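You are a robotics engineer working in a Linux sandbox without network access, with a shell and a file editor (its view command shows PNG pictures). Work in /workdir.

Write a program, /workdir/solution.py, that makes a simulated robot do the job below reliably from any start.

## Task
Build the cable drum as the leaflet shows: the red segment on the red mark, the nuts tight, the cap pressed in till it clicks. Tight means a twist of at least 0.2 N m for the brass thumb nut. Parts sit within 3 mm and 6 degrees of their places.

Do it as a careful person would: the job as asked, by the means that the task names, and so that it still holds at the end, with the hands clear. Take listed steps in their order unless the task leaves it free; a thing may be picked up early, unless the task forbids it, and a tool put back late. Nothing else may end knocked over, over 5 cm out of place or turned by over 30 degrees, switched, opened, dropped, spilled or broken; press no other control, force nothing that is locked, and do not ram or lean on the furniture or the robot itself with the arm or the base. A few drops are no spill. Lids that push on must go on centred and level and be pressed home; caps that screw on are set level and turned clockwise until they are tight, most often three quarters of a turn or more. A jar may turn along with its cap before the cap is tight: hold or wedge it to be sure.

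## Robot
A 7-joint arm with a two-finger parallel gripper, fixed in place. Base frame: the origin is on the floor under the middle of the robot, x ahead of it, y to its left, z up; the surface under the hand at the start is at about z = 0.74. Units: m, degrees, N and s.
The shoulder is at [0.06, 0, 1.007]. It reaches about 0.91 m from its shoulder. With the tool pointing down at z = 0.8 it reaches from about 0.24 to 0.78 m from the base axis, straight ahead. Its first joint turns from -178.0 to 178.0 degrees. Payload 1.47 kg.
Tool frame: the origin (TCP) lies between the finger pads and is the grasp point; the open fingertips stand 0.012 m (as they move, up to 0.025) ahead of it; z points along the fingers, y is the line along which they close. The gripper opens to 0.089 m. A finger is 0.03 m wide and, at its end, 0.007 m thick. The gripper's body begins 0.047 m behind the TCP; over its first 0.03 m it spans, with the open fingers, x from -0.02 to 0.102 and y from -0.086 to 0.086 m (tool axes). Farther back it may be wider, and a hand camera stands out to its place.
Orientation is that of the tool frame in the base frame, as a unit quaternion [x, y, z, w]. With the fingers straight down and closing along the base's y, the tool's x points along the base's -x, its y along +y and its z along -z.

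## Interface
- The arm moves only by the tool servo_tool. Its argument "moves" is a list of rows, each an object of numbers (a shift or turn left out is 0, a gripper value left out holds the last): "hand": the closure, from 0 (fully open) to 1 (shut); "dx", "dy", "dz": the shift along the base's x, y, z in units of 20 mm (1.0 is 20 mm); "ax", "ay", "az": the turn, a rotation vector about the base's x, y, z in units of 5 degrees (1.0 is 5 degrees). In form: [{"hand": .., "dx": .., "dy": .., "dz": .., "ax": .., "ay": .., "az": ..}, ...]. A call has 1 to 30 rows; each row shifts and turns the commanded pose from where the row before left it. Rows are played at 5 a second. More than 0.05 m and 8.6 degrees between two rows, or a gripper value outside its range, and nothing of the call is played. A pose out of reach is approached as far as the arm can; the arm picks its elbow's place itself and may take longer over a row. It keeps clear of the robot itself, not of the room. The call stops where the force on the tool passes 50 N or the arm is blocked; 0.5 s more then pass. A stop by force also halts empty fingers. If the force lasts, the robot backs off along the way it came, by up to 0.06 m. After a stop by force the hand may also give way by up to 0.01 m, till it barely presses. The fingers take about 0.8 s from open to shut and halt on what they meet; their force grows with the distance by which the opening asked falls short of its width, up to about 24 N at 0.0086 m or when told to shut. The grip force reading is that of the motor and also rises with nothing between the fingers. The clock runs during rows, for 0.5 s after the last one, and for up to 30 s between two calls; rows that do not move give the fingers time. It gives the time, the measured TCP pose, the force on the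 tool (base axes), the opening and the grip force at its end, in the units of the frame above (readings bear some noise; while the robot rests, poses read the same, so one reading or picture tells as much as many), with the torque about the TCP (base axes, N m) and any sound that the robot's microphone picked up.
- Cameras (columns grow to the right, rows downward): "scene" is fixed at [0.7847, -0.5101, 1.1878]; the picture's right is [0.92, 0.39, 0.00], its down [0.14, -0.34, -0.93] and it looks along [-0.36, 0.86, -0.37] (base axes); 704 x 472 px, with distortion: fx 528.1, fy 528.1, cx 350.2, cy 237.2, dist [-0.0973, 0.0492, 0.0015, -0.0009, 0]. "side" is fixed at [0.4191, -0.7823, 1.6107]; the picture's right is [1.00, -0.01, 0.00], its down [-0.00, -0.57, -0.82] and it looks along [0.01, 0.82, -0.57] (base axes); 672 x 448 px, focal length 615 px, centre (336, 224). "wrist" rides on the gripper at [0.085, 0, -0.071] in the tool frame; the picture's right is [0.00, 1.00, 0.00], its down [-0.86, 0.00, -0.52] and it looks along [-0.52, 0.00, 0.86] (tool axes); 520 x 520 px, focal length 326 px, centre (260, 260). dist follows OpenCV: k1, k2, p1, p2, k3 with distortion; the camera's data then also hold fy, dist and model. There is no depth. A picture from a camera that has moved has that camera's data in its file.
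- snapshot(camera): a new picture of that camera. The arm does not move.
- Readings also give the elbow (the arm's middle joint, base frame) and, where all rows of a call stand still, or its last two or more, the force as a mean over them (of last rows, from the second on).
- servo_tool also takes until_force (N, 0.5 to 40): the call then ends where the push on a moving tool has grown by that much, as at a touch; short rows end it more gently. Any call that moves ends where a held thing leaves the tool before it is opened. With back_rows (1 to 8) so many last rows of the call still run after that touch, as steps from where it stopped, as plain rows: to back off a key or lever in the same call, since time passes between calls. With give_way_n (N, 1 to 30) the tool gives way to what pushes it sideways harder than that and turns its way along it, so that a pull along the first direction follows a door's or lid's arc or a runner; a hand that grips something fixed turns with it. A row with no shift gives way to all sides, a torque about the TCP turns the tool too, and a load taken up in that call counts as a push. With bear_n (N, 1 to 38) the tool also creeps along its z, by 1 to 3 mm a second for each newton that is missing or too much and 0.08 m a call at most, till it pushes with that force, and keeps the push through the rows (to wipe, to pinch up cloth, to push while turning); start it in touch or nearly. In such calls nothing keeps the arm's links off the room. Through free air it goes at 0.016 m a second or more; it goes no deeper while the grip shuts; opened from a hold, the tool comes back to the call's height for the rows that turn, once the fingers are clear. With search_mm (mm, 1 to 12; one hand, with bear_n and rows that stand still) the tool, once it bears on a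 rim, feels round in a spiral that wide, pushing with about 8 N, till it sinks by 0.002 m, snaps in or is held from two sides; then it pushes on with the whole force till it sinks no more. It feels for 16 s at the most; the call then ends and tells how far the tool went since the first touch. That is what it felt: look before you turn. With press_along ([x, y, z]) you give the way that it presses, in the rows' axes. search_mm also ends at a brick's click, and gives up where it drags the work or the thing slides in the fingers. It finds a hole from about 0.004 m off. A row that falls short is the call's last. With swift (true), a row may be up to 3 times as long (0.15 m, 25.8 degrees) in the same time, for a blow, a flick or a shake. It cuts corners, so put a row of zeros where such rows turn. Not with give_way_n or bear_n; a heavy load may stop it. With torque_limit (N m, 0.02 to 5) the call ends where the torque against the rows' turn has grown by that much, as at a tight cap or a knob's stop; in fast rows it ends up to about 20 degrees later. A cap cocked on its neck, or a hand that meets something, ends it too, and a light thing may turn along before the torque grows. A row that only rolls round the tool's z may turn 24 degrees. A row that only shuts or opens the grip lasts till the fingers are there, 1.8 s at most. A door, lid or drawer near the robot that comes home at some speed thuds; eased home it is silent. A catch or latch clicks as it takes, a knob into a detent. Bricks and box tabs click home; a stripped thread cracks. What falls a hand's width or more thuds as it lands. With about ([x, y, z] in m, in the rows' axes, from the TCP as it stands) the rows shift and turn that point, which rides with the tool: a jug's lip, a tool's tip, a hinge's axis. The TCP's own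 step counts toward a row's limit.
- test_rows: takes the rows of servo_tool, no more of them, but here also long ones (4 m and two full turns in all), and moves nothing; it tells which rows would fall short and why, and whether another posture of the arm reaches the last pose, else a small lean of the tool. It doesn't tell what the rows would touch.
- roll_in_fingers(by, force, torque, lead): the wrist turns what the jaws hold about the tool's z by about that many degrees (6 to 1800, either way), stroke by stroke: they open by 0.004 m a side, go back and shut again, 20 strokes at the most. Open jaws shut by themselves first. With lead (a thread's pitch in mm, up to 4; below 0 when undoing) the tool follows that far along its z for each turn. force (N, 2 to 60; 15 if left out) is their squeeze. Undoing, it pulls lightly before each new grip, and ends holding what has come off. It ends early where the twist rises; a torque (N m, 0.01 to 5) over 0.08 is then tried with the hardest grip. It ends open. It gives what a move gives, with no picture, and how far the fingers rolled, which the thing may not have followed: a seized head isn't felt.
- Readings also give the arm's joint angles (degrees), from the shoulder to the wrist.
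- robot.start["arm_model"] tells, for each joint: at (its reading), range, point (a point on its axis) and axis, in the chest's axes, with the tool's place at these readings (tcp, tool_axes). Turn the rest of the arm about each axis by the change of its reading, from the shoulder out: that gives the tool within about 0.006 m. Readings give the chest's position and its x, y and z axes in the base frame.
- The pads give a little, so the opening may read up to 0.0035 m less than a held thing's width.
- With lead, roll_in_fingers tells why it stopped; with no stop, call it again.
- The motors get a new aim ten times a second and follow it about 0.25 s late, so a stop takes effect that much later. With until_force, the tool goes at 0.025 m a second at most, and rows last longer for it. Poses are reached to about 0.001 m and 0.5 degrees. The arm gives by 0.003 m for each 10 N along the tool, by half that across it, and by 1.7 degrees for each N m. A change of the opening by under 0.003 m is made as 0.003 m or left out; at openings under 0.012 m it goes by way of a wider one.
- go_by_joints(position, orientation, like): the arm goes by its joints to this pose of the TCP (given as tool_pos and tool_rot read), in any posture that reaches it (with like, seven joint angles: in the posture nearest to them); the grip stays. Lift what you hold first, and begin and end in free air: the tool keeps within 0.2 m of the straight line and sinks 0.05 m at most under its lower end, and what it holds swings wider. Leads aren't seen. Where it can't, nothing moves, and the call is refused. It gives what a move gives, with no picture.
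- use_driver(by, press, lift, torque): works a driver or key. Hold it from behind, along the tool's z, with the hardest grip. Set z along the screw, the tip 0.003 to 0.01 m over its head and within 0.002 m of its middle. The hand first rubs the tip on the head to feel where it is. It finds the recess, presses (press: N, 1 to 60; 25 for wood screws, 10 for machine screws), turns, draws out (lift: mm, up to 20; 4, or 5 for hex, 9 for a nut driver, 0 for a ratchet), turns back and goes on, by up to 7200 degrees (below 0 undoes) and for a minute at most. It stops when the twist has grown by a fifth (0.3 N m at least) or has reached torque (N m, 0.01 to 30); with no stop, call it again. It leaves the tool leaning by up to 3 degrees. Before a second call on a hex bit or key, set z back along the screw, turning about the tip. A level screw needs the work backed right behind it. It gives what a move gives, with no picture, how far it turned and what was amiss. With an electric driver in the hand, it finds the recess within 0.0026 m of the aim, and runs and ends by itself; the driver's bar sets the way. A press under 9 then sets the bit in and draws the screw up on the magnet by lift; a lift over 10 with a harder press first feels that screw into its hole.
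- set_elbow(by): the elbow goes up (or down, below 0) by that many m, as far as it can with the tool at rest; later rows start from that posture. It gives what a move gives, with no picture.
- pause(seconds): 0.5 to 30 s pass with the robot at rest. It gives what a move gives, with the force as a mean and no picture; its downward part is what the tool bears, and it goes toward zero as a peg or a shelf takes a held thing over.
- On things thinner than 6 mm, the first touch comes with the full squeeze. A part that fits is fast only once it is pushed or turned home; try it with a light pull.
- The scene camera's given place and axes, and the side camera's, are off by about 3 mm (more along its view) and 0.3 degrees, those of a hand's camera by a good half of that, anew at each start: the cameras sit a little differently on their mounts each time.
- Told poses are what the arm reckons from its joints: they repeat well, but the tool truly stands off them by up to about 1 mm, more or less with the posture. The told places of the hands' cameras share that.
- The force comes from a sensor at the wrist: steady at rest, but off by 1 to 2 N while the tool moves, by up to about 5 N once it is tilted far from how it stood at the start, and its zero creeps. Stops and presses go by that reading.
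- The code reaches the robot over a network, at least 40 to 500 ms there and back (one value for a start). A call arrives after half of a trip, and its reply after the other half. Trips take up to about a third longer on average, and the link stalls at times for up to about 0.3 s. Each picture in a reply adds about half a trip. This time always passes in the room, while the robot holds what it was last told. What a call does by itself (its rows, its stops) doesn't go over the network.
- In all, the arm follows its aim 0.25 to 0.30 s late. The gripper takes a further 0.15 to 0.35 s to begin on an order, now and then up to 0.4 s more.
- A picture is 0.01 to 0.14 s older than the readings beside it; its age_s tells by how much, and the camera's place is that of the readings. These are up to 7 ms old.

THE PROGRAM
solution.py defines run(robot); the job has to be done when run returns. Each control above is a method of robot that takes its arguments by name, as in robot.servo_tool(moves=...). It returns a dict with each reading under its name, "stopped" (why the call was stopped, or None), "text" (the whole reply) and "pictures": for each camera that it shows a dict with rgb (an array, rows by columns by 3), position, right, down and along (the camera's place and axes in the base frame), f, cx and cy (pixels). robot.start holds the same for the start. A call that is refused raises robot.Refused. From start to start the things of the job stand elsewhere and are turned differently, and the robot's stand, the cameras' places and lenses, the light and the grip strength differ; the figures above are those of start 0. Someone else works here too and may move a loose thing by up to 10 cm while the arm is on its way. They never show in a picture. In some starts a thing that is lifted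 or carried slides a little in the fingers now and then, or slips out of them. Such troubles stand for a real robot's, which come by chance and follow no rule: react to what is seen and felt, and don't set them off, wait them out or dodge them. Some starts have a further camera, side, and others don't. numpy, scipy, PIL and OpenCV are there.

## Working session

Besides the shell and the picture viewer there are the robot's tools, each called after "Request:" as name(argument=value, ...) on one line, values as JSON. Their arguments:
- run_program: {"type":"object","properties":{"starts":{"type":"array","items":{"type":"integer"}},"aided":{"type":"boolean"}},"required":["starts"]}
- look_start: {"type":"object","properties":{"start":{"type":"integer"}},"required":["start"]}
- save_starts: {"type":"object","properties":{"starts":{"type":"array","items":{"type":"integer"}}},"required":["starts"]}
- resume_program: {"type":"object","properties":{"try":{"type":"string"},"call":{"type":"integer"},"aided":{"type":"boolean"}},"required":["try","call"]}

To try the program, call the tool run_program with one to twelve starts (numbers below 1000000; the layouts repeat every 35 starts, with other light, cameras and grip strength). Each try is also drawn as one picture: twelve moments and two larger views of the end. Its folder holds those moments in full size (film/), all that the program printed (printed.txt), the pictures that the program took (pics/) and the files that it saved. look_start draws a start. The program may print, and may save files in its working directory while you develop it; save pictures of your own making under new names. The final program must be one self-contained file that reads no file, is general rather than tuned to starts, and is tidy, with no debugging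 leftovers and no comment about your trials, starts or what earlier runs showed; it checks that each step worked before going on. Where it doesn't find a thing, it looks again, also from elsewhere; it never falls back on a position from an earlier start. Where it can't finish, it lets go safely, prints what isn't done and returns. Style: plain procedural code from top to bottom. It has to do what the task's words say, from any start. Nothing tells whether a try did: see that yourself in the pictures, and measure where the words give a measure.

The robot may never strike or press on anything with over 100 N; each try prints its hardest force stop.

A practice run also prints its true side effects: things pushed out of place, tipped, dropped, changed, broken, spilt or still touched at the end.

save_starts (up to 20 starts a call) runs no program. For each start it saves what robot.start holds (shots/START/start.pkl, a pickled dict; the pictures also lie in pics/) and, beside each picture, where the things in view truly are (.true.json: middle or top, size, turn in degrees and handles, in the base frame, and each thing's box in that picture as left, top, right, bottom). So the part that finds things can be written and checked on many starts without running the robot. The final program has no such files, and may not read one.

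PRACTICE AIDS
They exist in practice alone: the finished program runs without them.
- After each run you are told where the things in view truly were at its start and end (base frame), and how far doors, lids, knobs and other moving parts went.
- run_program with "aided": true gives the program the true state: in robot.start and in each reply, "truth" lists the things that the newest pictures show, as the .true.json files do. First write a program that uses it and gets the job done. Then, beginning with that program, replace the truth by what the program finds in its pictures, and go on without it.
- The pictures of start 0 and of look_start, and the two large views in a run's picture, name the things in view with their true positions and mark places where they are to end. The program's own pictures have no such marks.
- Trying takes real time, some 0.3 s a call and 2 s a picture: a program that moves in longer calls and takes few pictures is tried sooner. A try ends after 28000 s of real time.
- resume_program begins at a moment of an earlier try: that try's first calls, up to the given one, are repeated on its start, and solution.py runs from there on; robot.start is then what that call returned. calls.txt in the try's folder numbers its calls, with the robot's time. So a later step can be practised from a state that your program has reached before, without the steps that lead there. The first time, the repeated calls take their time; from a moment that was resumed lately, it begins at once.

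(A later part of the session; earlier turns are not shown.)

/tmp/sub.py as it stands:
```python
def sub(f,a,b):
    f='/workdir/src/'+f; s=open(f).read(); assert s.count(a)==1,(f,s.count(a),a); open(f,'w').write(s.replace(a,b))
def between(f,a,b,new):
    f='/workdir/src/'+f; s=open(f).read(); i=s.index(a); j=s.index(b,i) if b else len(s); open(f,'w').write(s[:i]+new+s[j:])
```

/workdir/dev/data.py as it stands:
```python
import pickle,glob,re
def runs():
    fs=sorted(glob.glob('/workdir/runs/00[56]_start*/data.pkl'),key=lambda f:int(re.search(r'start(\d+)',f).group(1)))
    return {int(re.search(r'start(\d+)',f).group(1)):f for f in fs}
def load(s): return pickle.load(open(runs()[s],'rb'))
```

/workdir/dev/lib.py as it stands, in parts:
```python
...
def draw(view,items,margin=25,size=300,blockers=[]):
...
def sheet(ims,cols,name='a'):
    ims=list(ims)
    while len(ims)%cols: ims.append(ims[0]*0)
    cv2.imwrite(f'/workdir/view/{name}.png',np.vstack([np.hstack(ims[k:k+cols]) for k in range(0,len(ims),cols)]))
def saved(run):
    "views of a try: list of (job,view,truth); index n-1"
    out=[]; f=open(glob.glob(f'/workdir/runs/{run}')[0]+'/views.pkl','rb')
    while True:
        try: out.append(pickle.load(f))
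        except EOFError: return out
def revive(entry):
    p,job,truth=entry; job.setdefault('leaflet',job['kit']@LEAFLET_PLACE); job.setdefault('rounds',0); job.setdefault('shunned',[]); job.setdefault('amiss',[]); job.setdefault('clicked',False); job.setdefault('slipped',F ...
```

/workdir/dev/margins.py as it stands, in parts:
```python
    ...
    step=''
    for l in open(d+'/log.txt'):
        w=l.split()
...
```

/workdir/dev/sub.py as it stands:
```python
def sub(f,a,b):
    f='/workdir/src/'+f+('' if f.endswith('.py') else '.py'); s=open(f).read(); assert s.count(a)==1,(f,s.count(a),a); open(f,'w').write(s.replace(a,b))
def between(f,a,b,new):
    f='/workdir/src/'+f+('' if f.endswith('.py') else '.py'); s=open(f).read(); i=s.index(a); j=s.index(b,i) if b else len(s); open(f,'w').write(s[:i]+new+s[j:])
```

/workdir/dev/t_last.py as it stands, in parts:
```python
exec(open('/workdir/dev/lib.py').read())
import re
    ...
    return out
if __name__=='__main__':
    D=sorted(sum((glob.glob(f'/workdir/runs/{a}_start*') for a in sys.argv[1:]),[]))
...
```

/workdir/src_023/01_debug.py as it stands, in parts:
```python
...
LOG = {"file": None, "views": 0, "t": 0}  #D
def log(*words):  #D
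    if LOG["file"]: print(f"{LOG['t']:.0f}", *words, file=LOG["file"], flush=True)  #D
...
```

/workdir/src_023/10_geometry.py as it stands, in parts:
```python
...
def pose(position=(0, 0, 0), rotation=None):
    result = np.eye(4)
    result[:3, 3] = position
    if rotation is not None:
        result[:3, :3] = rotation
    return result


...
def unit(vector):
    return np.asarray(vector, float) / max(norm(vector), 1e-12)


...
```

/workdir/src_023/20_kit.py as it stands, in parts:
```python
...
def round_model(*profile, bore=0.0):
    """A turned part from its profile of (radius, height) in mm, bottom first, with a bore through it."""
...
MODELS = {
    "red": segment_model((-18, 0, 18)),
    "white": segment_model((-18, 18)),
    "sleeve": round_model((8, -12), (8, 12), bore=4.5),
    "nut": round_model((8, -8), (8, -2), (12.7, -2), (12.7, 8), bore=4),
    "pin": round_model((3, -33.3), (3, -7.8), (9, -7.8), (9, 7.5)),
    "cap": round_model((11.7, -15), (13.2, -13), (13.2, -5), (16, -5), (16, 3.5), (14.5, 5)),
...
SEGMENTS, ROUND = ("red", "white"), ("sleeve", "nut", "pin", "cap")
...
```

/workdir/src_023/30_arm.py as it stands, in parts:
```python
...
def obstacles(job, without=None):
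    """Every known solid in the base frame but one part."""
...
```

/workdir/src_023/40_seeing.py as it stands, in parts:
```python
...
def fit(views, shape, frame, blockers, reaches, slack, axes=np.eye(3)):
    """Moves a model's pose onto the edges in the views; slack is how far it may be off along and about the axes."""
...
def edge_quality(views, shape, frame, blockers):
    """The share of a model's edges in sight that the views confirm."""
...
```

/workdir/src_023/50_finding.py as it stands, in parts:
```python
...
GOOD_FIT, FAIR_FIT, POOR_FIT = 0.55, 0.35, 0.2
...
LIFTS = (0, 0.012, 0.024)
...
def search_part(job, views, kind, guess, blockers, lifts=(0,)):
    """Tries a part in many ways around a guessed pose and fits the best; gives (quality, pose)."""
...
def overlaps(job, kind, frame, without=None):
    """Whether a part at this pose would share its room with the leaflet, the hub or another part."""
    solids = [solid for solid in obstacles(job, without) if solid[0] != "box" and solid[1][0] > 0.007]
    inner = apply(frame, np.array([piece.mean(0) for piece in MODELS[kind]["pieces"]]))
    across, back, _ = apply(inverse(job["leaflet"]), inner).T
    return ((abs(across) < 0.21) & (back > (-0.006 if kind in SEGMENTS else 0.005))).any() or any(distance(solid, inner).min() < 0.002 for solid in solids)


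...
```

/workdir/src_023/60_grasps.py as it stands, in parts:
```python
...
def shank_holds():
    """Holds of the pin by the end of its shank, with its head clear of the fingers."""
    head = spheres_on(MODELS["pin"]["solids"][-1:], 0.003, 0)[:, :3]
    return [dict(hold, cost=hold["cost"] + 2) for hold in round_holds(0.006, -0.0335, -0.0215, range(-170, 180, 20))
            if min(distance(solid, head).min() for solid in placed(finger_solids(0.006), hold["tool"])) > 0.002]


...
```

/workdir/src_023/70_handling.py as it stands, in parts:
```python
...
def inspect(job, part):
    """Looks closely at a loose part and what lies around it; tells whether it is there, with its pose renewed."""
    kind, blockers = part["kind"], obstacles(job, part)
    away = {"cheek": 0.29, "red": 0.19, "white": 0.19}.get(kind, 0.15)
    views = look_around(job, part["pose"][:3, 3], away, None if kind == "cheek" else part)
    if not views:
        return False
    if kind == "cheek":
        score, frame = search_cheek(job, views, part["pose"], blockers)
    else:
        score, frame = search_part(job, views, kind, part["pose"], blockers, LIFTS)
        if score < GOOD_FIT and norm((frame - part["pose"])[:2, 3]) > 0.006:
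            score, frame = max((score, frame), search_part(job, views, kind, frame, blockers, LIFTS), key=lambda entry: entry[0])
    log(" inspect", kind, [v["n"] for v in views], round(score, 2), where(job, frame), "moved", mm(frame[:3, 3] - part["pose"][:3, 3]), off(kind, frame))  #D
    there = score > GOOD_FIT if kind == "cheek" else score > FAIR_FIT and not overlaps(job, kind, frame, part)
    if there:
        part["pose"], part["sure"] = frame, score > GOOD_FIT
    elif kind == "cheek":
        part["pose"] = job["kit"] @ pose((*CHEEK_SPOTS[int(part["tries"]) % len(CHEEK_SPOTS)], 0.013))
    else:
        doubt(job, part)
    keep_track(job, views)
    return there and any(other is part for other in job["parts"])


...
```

```bash
cd /workdir && cat > /tmp/a.py <<'E'
exec(open('/workdir/dev/lib.py').read())
import re
ims=[]
for d in sorted(glob.glob('runs/023_start*')):
    L=open(d+'/log.txt').read(); L=L[L.index('STEP pin'):]
    n=int(re.findall(r'last look (\d+)',L)[0]); S=saved(os.path.basename(d))
    if len(ims)>=12: break
    if d[-2:] not in ('74','79','81','82','90','92'): continue
    for k in (n,n+1):
        job,v=revive(S[k-1]); f=v['tool']@job['grip'] if job['held'] else [p for p in job['parts'] if p['kind']=='pin'][0]['pose']
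        if not job['held']: f=fit([v],MODELS['pin'],f,[],(5,3,2),(.0005,.0005,.001,.002,.002,.01))
        v['image']=np.clip(v['image']*110/v['image'][200:400,200:320].mean(),0,255)
        ims.append(draw(v,[(MODELS['pin'],f)],size=340,margin=12,blockers=[]))
sheet(ims,4)
E
python3 /tmp/a.py
```

```text
(no output)
```

View /workdir/view/a.png

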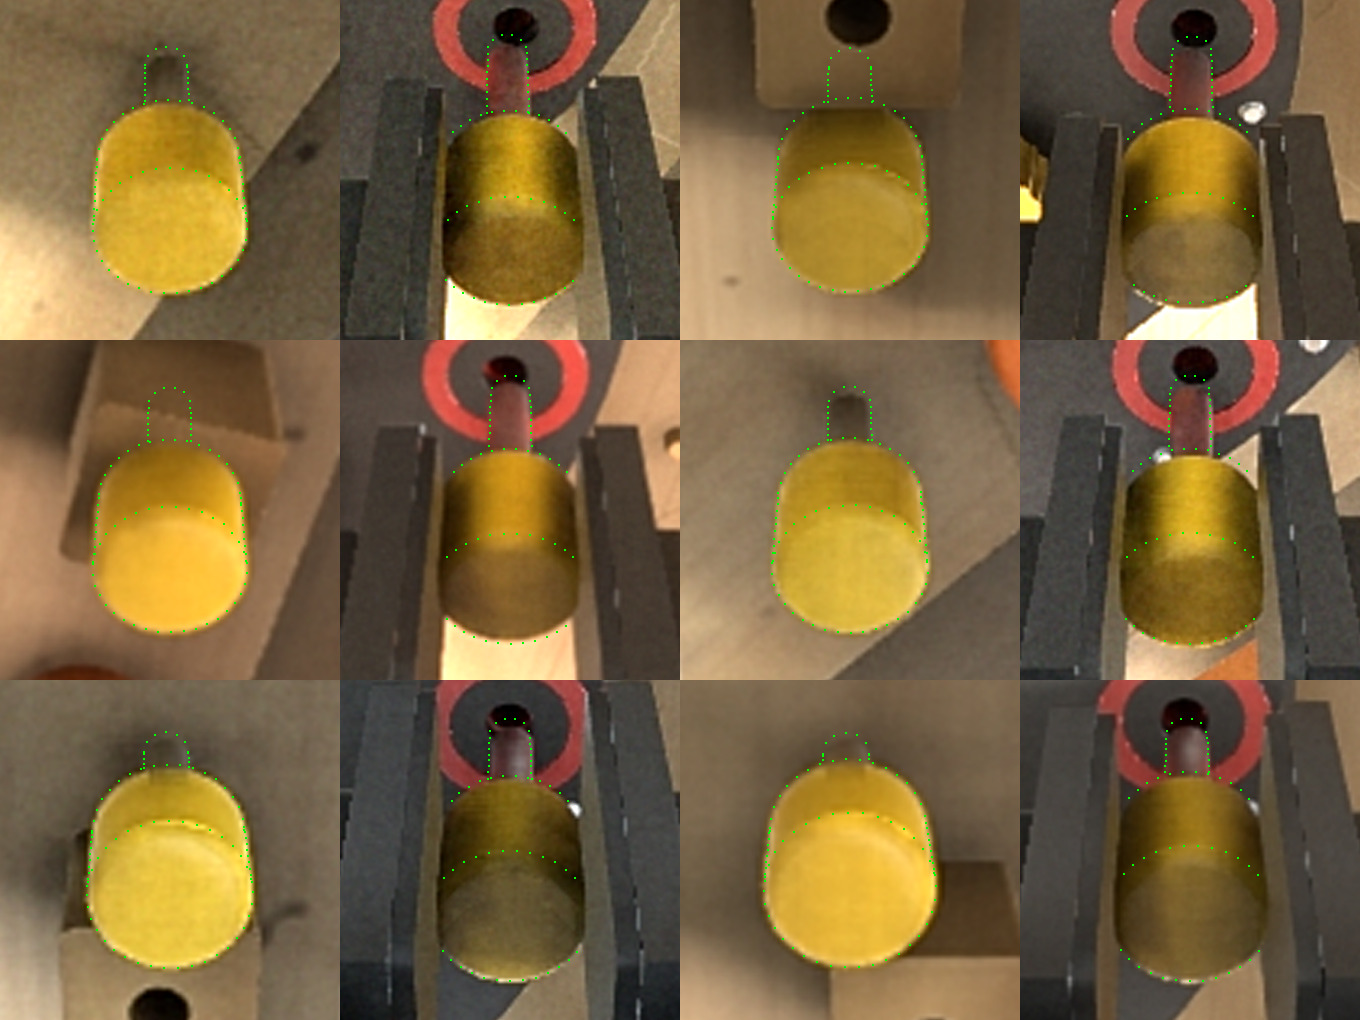

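```bash
cd /workdir && cat > /tmp/a.py <<'E'
exec(open('/workdir/dev/lib.py').read())
import re
V=[]
for d in sorted(glob.glob('runs/02[23]_start*')):
    L=open(d+'/log.txt').read()
    if 'STEP pin' not in L: continue
    L=L[L.index('STEP pin'):]; S=saved(os.path.basename(d))
    for k in [int(re.findall(r'last look (\d+)',L)[-1]),int(re.findall(r'last look (\d+)',L)[-1])+1]:
        job,v=revive(S[k-1]); part=[p for p in job['parts'] if p['kind']=='pin'][0]
        V.append((v,v['tool']@job['grip'] if job['held'] else part['pose'],obstacles(job,part),bool(job['held'])))
print(len(V))
def rate(p,show=False):
    R,z0,z1,b,bz,r,t,tb=p
    m=round_model((r-tb,t),(r,t+tb*1.5),(r,z0),(R,z0),(R,z1-bz),(R-b,z1)) if b else MODELS['pin']
    Q=[];D=[]
    for v,f,bl,held in V:
        g=fit([v],m,f,bl,(4,2,2),(.0005,.0005,.0005,.002,.002,.002)); Q.append(edge_quality([v],m,g,bl))
        if show:
            h=fit([v],m,g,bl,(3,2,2,2),(.004,.004,.004,.002,.002,.002)); D.append((h-f)[:3,3]@unit((f-v['camera'])[:3,3])*1e3)
    H=np.array([x[3] for x in V]); Q=np.array(Q)
    if show: print(np.round(p,2),'held',Q[H].mean().round(3),Q[H].min().round(3),'look',Q[~H].mean().round(3),'ray',np.round(np.array(D)[H],1),np.mean(np.array(D)[~H]).round(2))
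    return Q.mean()
rate([0]*8,True)
p=np.array([9,-7.8,7.5,1,1,3,-33.3,.8]); best=rate(p,True)
for step in (.3,.15):
  for i in range(8):
    for s in (1,-1):
        while True:
            q=p.copy(); q[i]+=s*step*(.4 if i in(0,5) else 1); r=rate(q)
            if r>best+.001 and q.min(where=np.array([0,0,0,1,1,0,0,1],bool),initial=9)>.1: p,best=q,r
            else: break
  rate(p,True)
E
time python3 /tmp/a.py
```

```text
40
[0 0 0 0 0 0 0 0] held 0.014 -0.021 look 0.0 ray [ 0.1  0.  -1.1 -0.  -0.  -1.2  0.1 -0.2 -0.1 -1.2 -1.5 -2.2 -1.2  0.2 -1.8 -1.7 -1.8 -0.5 -2.   0.2] 0.0
[  9.   -7.8   7.5   1.    1.    3.  -33.3   0.8] held 0.015 -0.016 look 0.0 ray [-0.1  0.  -0.  -0.1  0.1  0.2  0.5  0.1  0.1  0.3 -0.1  0.2  0.5  0.   0.2  0.8  0.2 -0.1 -0.2 -0.2] 0.0
[  8.64  -6.9    7.5    0.4    1.     3.   -33.3    0.5 ] held 0.044 0.012 look 0.0 ray [ 0.4  0.1  0.2  0.2  0.1 -0.3  0.  -0.1 -0.1  0.1 -0.1 -0.2 -0.1 -0.1 -0.1  0.6 -0.  -0.1 -0.1  0.1] 0.0
[  8.64  -6.9    7.5    0.4    1.     3.   -33.3    0.5 ] held 0.044 0.012 look 0.0 ray [ 0.4  0.1  0.2  0.2  0.1 -0.3  0.  -0.1 -0.1  0.1 -0.1 -0.2 -0.1 -0.1 -0.1  0.6 -0.  -0.1 -0.1  0.1] 0.0
real	0m14.690s
user	0m13.312s
sys	0m0.621s
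```

```bash
cd /workdir && sed -i "s/L=L\[L.index('STEP pin'):\]/L=L[L.index('STEP pin'):L.index('STEP cap')]/" /tmp/a.py && python3 /tmp/a.py
```

```text
40
[0 0 0 0 0 0 0 0] held 0.344 0.273 look 0.644 ray [3.1 3.8 3.  2.4 3.6 0.6 1.4 3.  2.9 3.1 3.6 2.  3.3 3.9 3.6 3.2 1.8 3.  2.9 1.5] 1.32
[  9.   -7.8   7.5   1.    1.    3.  -33.3   0.8] held 0.445 0.358 look 0.662 ray [ 0.1  0.9  0.3  0.8  0.8 -0.7 -1.3  0.  -0.4 -0.2  0.  -1.2  0.3  0.3  0.   0.3  0.6 -0.2  0.8  0.5] -0.09
[  9.   -8.1   7.5   1.    1.    3.  -33.3   0.8] held 0.448 0.366 look 0.663 ray [ 0.5  1.2  1.   1.3  1.1 -0.2 -1.1  0.4  0.   0.1  0.4 -0.5  0.6  0.9  0.5  0.6  1.1  0.3  1.3  0.4] 0.04
[  9.   -8.1   7.5   1.    1.    3.  -33.3   0.8] held 0.448 0.366 look 0.663 ray [ 0.5  1.2  1.   1.3  1.1 -0.2 -1.1  0.4  0.   0.1  0.4 -0.5  0.6  0.9  0.5  0.6  1.1  0.3  1.3  0.4] 0.04
```

```bash
cd /workdir && cat > /tmp/e.py <<'E'
exec(open('/workdir/dev/sub.py').read())
sub('20_kit','round_model((3, -33.3), (3, -7.8), (9, -7.8), (9, 7.5))','round_model((2.2, -33.3), (3, -32.1), (3, -7.8), (9, -7.8), (9, 6.5), (8, 7.5))')
sub('60_grasps','MODELS["pin"]["solids"][-1:]','MODELS["pin"]["solids"][-2:]')
E
python3 /tmp/e.py; cat > dev/t_ray.py <<'E'
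exec(open('/workdir/dev/lib.py').read())
import re
V={}
for d in sorted(glob.glob('runs/023_start*')):
    L=open(d+'/log.txt').read(); S=saved(os.path.basename(d))
    for k in map(int,re.findall(r'last look (\d+)',L)):
        if S[k][1]['held'] is None or f'slid {k+1} ' in L: continue
        job,v=revive(S[k]); V.setdefault(job['held']['kind'],[]).append((v,v['tool']@job['grip'],obstacles(job)))
def rate(kind,m=None,ray=True):
    Q=[];D=[]; m=m or MODELS[kind]
    for v,f,bl in V[kind][:40]:
        g=fit([v],m,f,bl,(4,2,2),(.0005,.0005,.0005,.002,.002,.002)); Q.append(edge_quality([v],m,g,bl))
        h=fit([v],m,g,bl,(3,2,2,2),(.004,.004,.004,.002,.002,.002)); D.append((h-f)[:3,3]@unit((f-v['camera'])[:3,3])*1e3)
    print(kind,len(Q),'quality',np.round(np.percentile(Q,[10,50]),2),'ray',np.round(np.percentile(D,[10,50,90]),1))
if __name__=='__main__':
  for kind in V: rate(kind)
  for b in (.3,.6): rate('sleeve',round_model((8-b,-12),(8,-12+b),(8,12-b),(8-b,12),bore=4.5))
  for b in (.4,.8): rate('nut',round_model((8,-8),(8,-2),(12.7-b,-2),(12.7,-2+b),(12.7,8-b),(12.7-b,8),bore=4))
E
python3 dev/t_ray.py
```

```text
red 13 quality [0.64 0.75] ray [-0.5 -0.2  0.2]
white 40 quality [0.65 0.7 ] ray [-0.5 -0.2  0.4]
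sleeve 36 quality [0.52 0.6 ] ray [-0.   0.8  1.6]
cheek 12 quality [0.76 0.79] ray [-0.5 -0.   0.3]
nut 40 quality [0.58 0.73] ray [-1.5 -0.7  0.4]
pin 10 quality [0.37 0.44] ray [-0.4  0.1  0.6]
cap 12 quality [0.58 0.62] ray [-1.9 -0.4 -0.1]
sleeve 36 quality [0.51 0.62] ray [-1.  -0.1  0.5]
sleeve 36 quality [0.52 0.6 ] ray [-2.2 -1.7 -0.9]
nut 40 quality [0.58 0.75] ray [-3.5 -2.6 -1.3]
nut 40 quality [0.52 0.7 ] ray [-5.3 -4.5 -2.7]
```

```bash
cd /workdir && cat > /tmp/a.py <<'E'
exec(open('/workdir/dev/t_ray.py').read().split("if __name__")[0])
for r,h in ((7.95,11.9),(8,11.8),(7.9,12)): rate('sleeve',round_model((r,-h),(r,h),bore=4.5))
rate('nut',round_model((8,-8),(8,-2.1),(12.75,-2.1),(12.75,8.1),bore=4))
E
python3 /tmp/a.py
```

```text
sleeve 36 quality [0.53 0.6 ] ray [-0.7  0.2  0.8]
sleeve 36 quality [0.53 0.61] ray [-0.9 -0.   0.9]
sleeve 36 quality [0.52 0.6 ] ray [-0.6  0.3  1. ]
nut 40 quality [0.58 0.73] ray [-0.7  0.1  0.8]
```

```bash
cd /workdir && cat > /tmp/e.py <<'E'
exec(open('/workdir/dev/sub.py').read())
sub('20_kit','round_model((8, -12), (8, 12), bore=4.5)','round_model((7.95, -11.9), (7.95, 11.9), bore=4.5)')
sub('20_kit','round_model((8, -8), (8, -2), (12.7, -2), (12.7, 8), bore=4)','round_model((8, -8), (8, -2.1), (12.75, -2.1), (12.75, 8.1), bore=4)')
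sub('70_handling','''        if score < GOOD_FIT and norm((frame - part["pose"])[:2, 3]) > 0.006:
            score, frame = max((score, frame), search_part(job, views, kind, frame, blockers, LIFTS), key=lambda entry: entry[0])
''','''        for guess in [frame @ pose(X * along) for along in ((0, -0.024, 0.024) if kind in SEGMENTS else (0,))]:
            if score < GOOD_FIT and norm((guess - part["pose"])[:2, 3]) > 0.006:
                score, frame = max((score, frame), search_part(job, views, kind, guess, blockers, LIFTS), key=lambda entry: entry[0])
''')
sub('70_handling','''    there = score > GOOD_FIT if kind == "cheek" else score > FAIR_FIT and not overlaps(job, kind, frame, part)
''','''    as_expected = kind != "cheek" and norm((frame - part["pose"])[:2, 3]) < 0.015
    there = score > (FAIR_FIT if as_expected else GOOD_FIT) and (kind == "cheek" or not overlaps(job, kind, frame, part))
''')
E
python3 /tmp/e.py; cat > /tmp/a.py <<'E'
exec(open('/workdir/dev/lib.py').read())
S=saved('023_start71'); (j0,v0),(job,v1)=revive(S[29]),revive(S[30]); part=[p for p in job['parts'] if p['kind']=='red'][0]
look_around=lambda *a,**k:[v0,v1]
keep_track=lambda *a:None
LOG['file']=sys.stdout; t=time.time(); print(inspect(job,part),time.time()-t)
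for run in ('023_start85','023_start93','023_start71'):
    T=np.array([(e[1]['reading']['torque'][2]) for e in saved(run) if e[1]['held'] is None and abs(Rotation.from_quat(e[1]['reading']['tool_rot']).as_matrix()[2,2])>.97]); print(run,T.mean(),T.std(),T[:30])
E
python3 /tmp/a.py; grep -A3 "arm gives\|twist" /dev/null; grep -n "servo_tool" runs/023_start93/calls.txt | sed -n '330,334p' | cut -c1-250
```

```text
0  inspect red [0, 0] 0.74 [-145.7 -66.1 12.4] tilt 0 yaw -179 moved [6.0 -57.2 0.2] 
True 16.773204803466797
023_start85 0.003414634146341464 0.014246909138058764 [ 0.01  0.01  0.01 -0.01  0.    0.01 -0.01  0.    0.02  0.    0.01  0.01  0.01  0.02  0.02  0.04 -0.01  0.03  0.    0.   -0.01 -0.01 -0.01  0.    0.02 -0.02  0.    0.02 -0.01  0.01]
023_start93 -0.0043396226415094346 0.009811320754716982 [-0.01  0.01  0.   -0.01  0.   -0.01 -0.01  0.   -0.01  0.    0.    0.    0.01 -0.01 -0.02 -0.01 -0.01 -0.02 -0.01  0.   -0.02  0.   -0.01  0.    0.02 -0.01  0.    0.01  0.   -0.01]
023_start71 -0.012923076923076923 0.013781043493266887 [ 0.   -0.01 -0.01 -0.01 -0.01  0.    0.   -0.02  0.01  0.   -0.01 -0.02 -0.01 -0.01 -0.02 -0.01 -0.02 -0.01  0.   -0.01 -0.01 -0.01 -0.01 -0.02 -0.01  0.    0.   -0.01  0.01 -0.04]
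421:421 859.5 s servo_tool
422:422 860.2 s servo_tool
423:423 861.0 s servo_tool
424:424 861.9 s servo_tool
425:425 863.2 s servo_tool
```

```bash
cd /workdir && ls src dev && wc -l src/*.py && cat dev/build.sh
```

```text
dev:
D.pkl
D2.pkl
D3.pkl
b_cap.py
b_nut.py
build.sh
core0.py
data.py
dims.py
dims2.py
dims3.py
f.py
fing.py
lib.py
m.py
margins.py
mont.py
r.py
resume.py
sub.py
t_aim.py
t_find.py
t_grip.py
t_ik.py
t_last.py
t_layouts.py
t_ray.py
t_regrasp.py
t_seats.py
tab.py
taps.py
taps2.py
tri.py
tri2.py
truth.py
v.py
x_base.py
x_collect.py
x_fine.py
x_nut.py
x_resume.py

src:
00_head.py
01_debug.py
10_geometry.py
20_kit.py
30_arm.py
40_seeing.py
45_kit_search.py
50_finding.py
60_grasps.py
70_handling.py
80_job.py
    14 src/00_head.py
    32 src/01_debug.py
   191 src/10_geometry.py
   129 src/20_kit.py
   248 src/30_arm.py
   207 src/40_seeing.py
    72 src/45_kit_search.py
   279 src/50_finding.py
   221 src/60_grasps.py
   175 src/70_handling.py
   299 src/80_job.py
  1867 total
#!/bin/bash
# build.sh [extra.py]: concatenates src/*.py (and an experiment whose run() overrides) into solution.py
cd /workdir; cat src/*.py $@ > solution.py; python3 -m py_compile solution.py
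```

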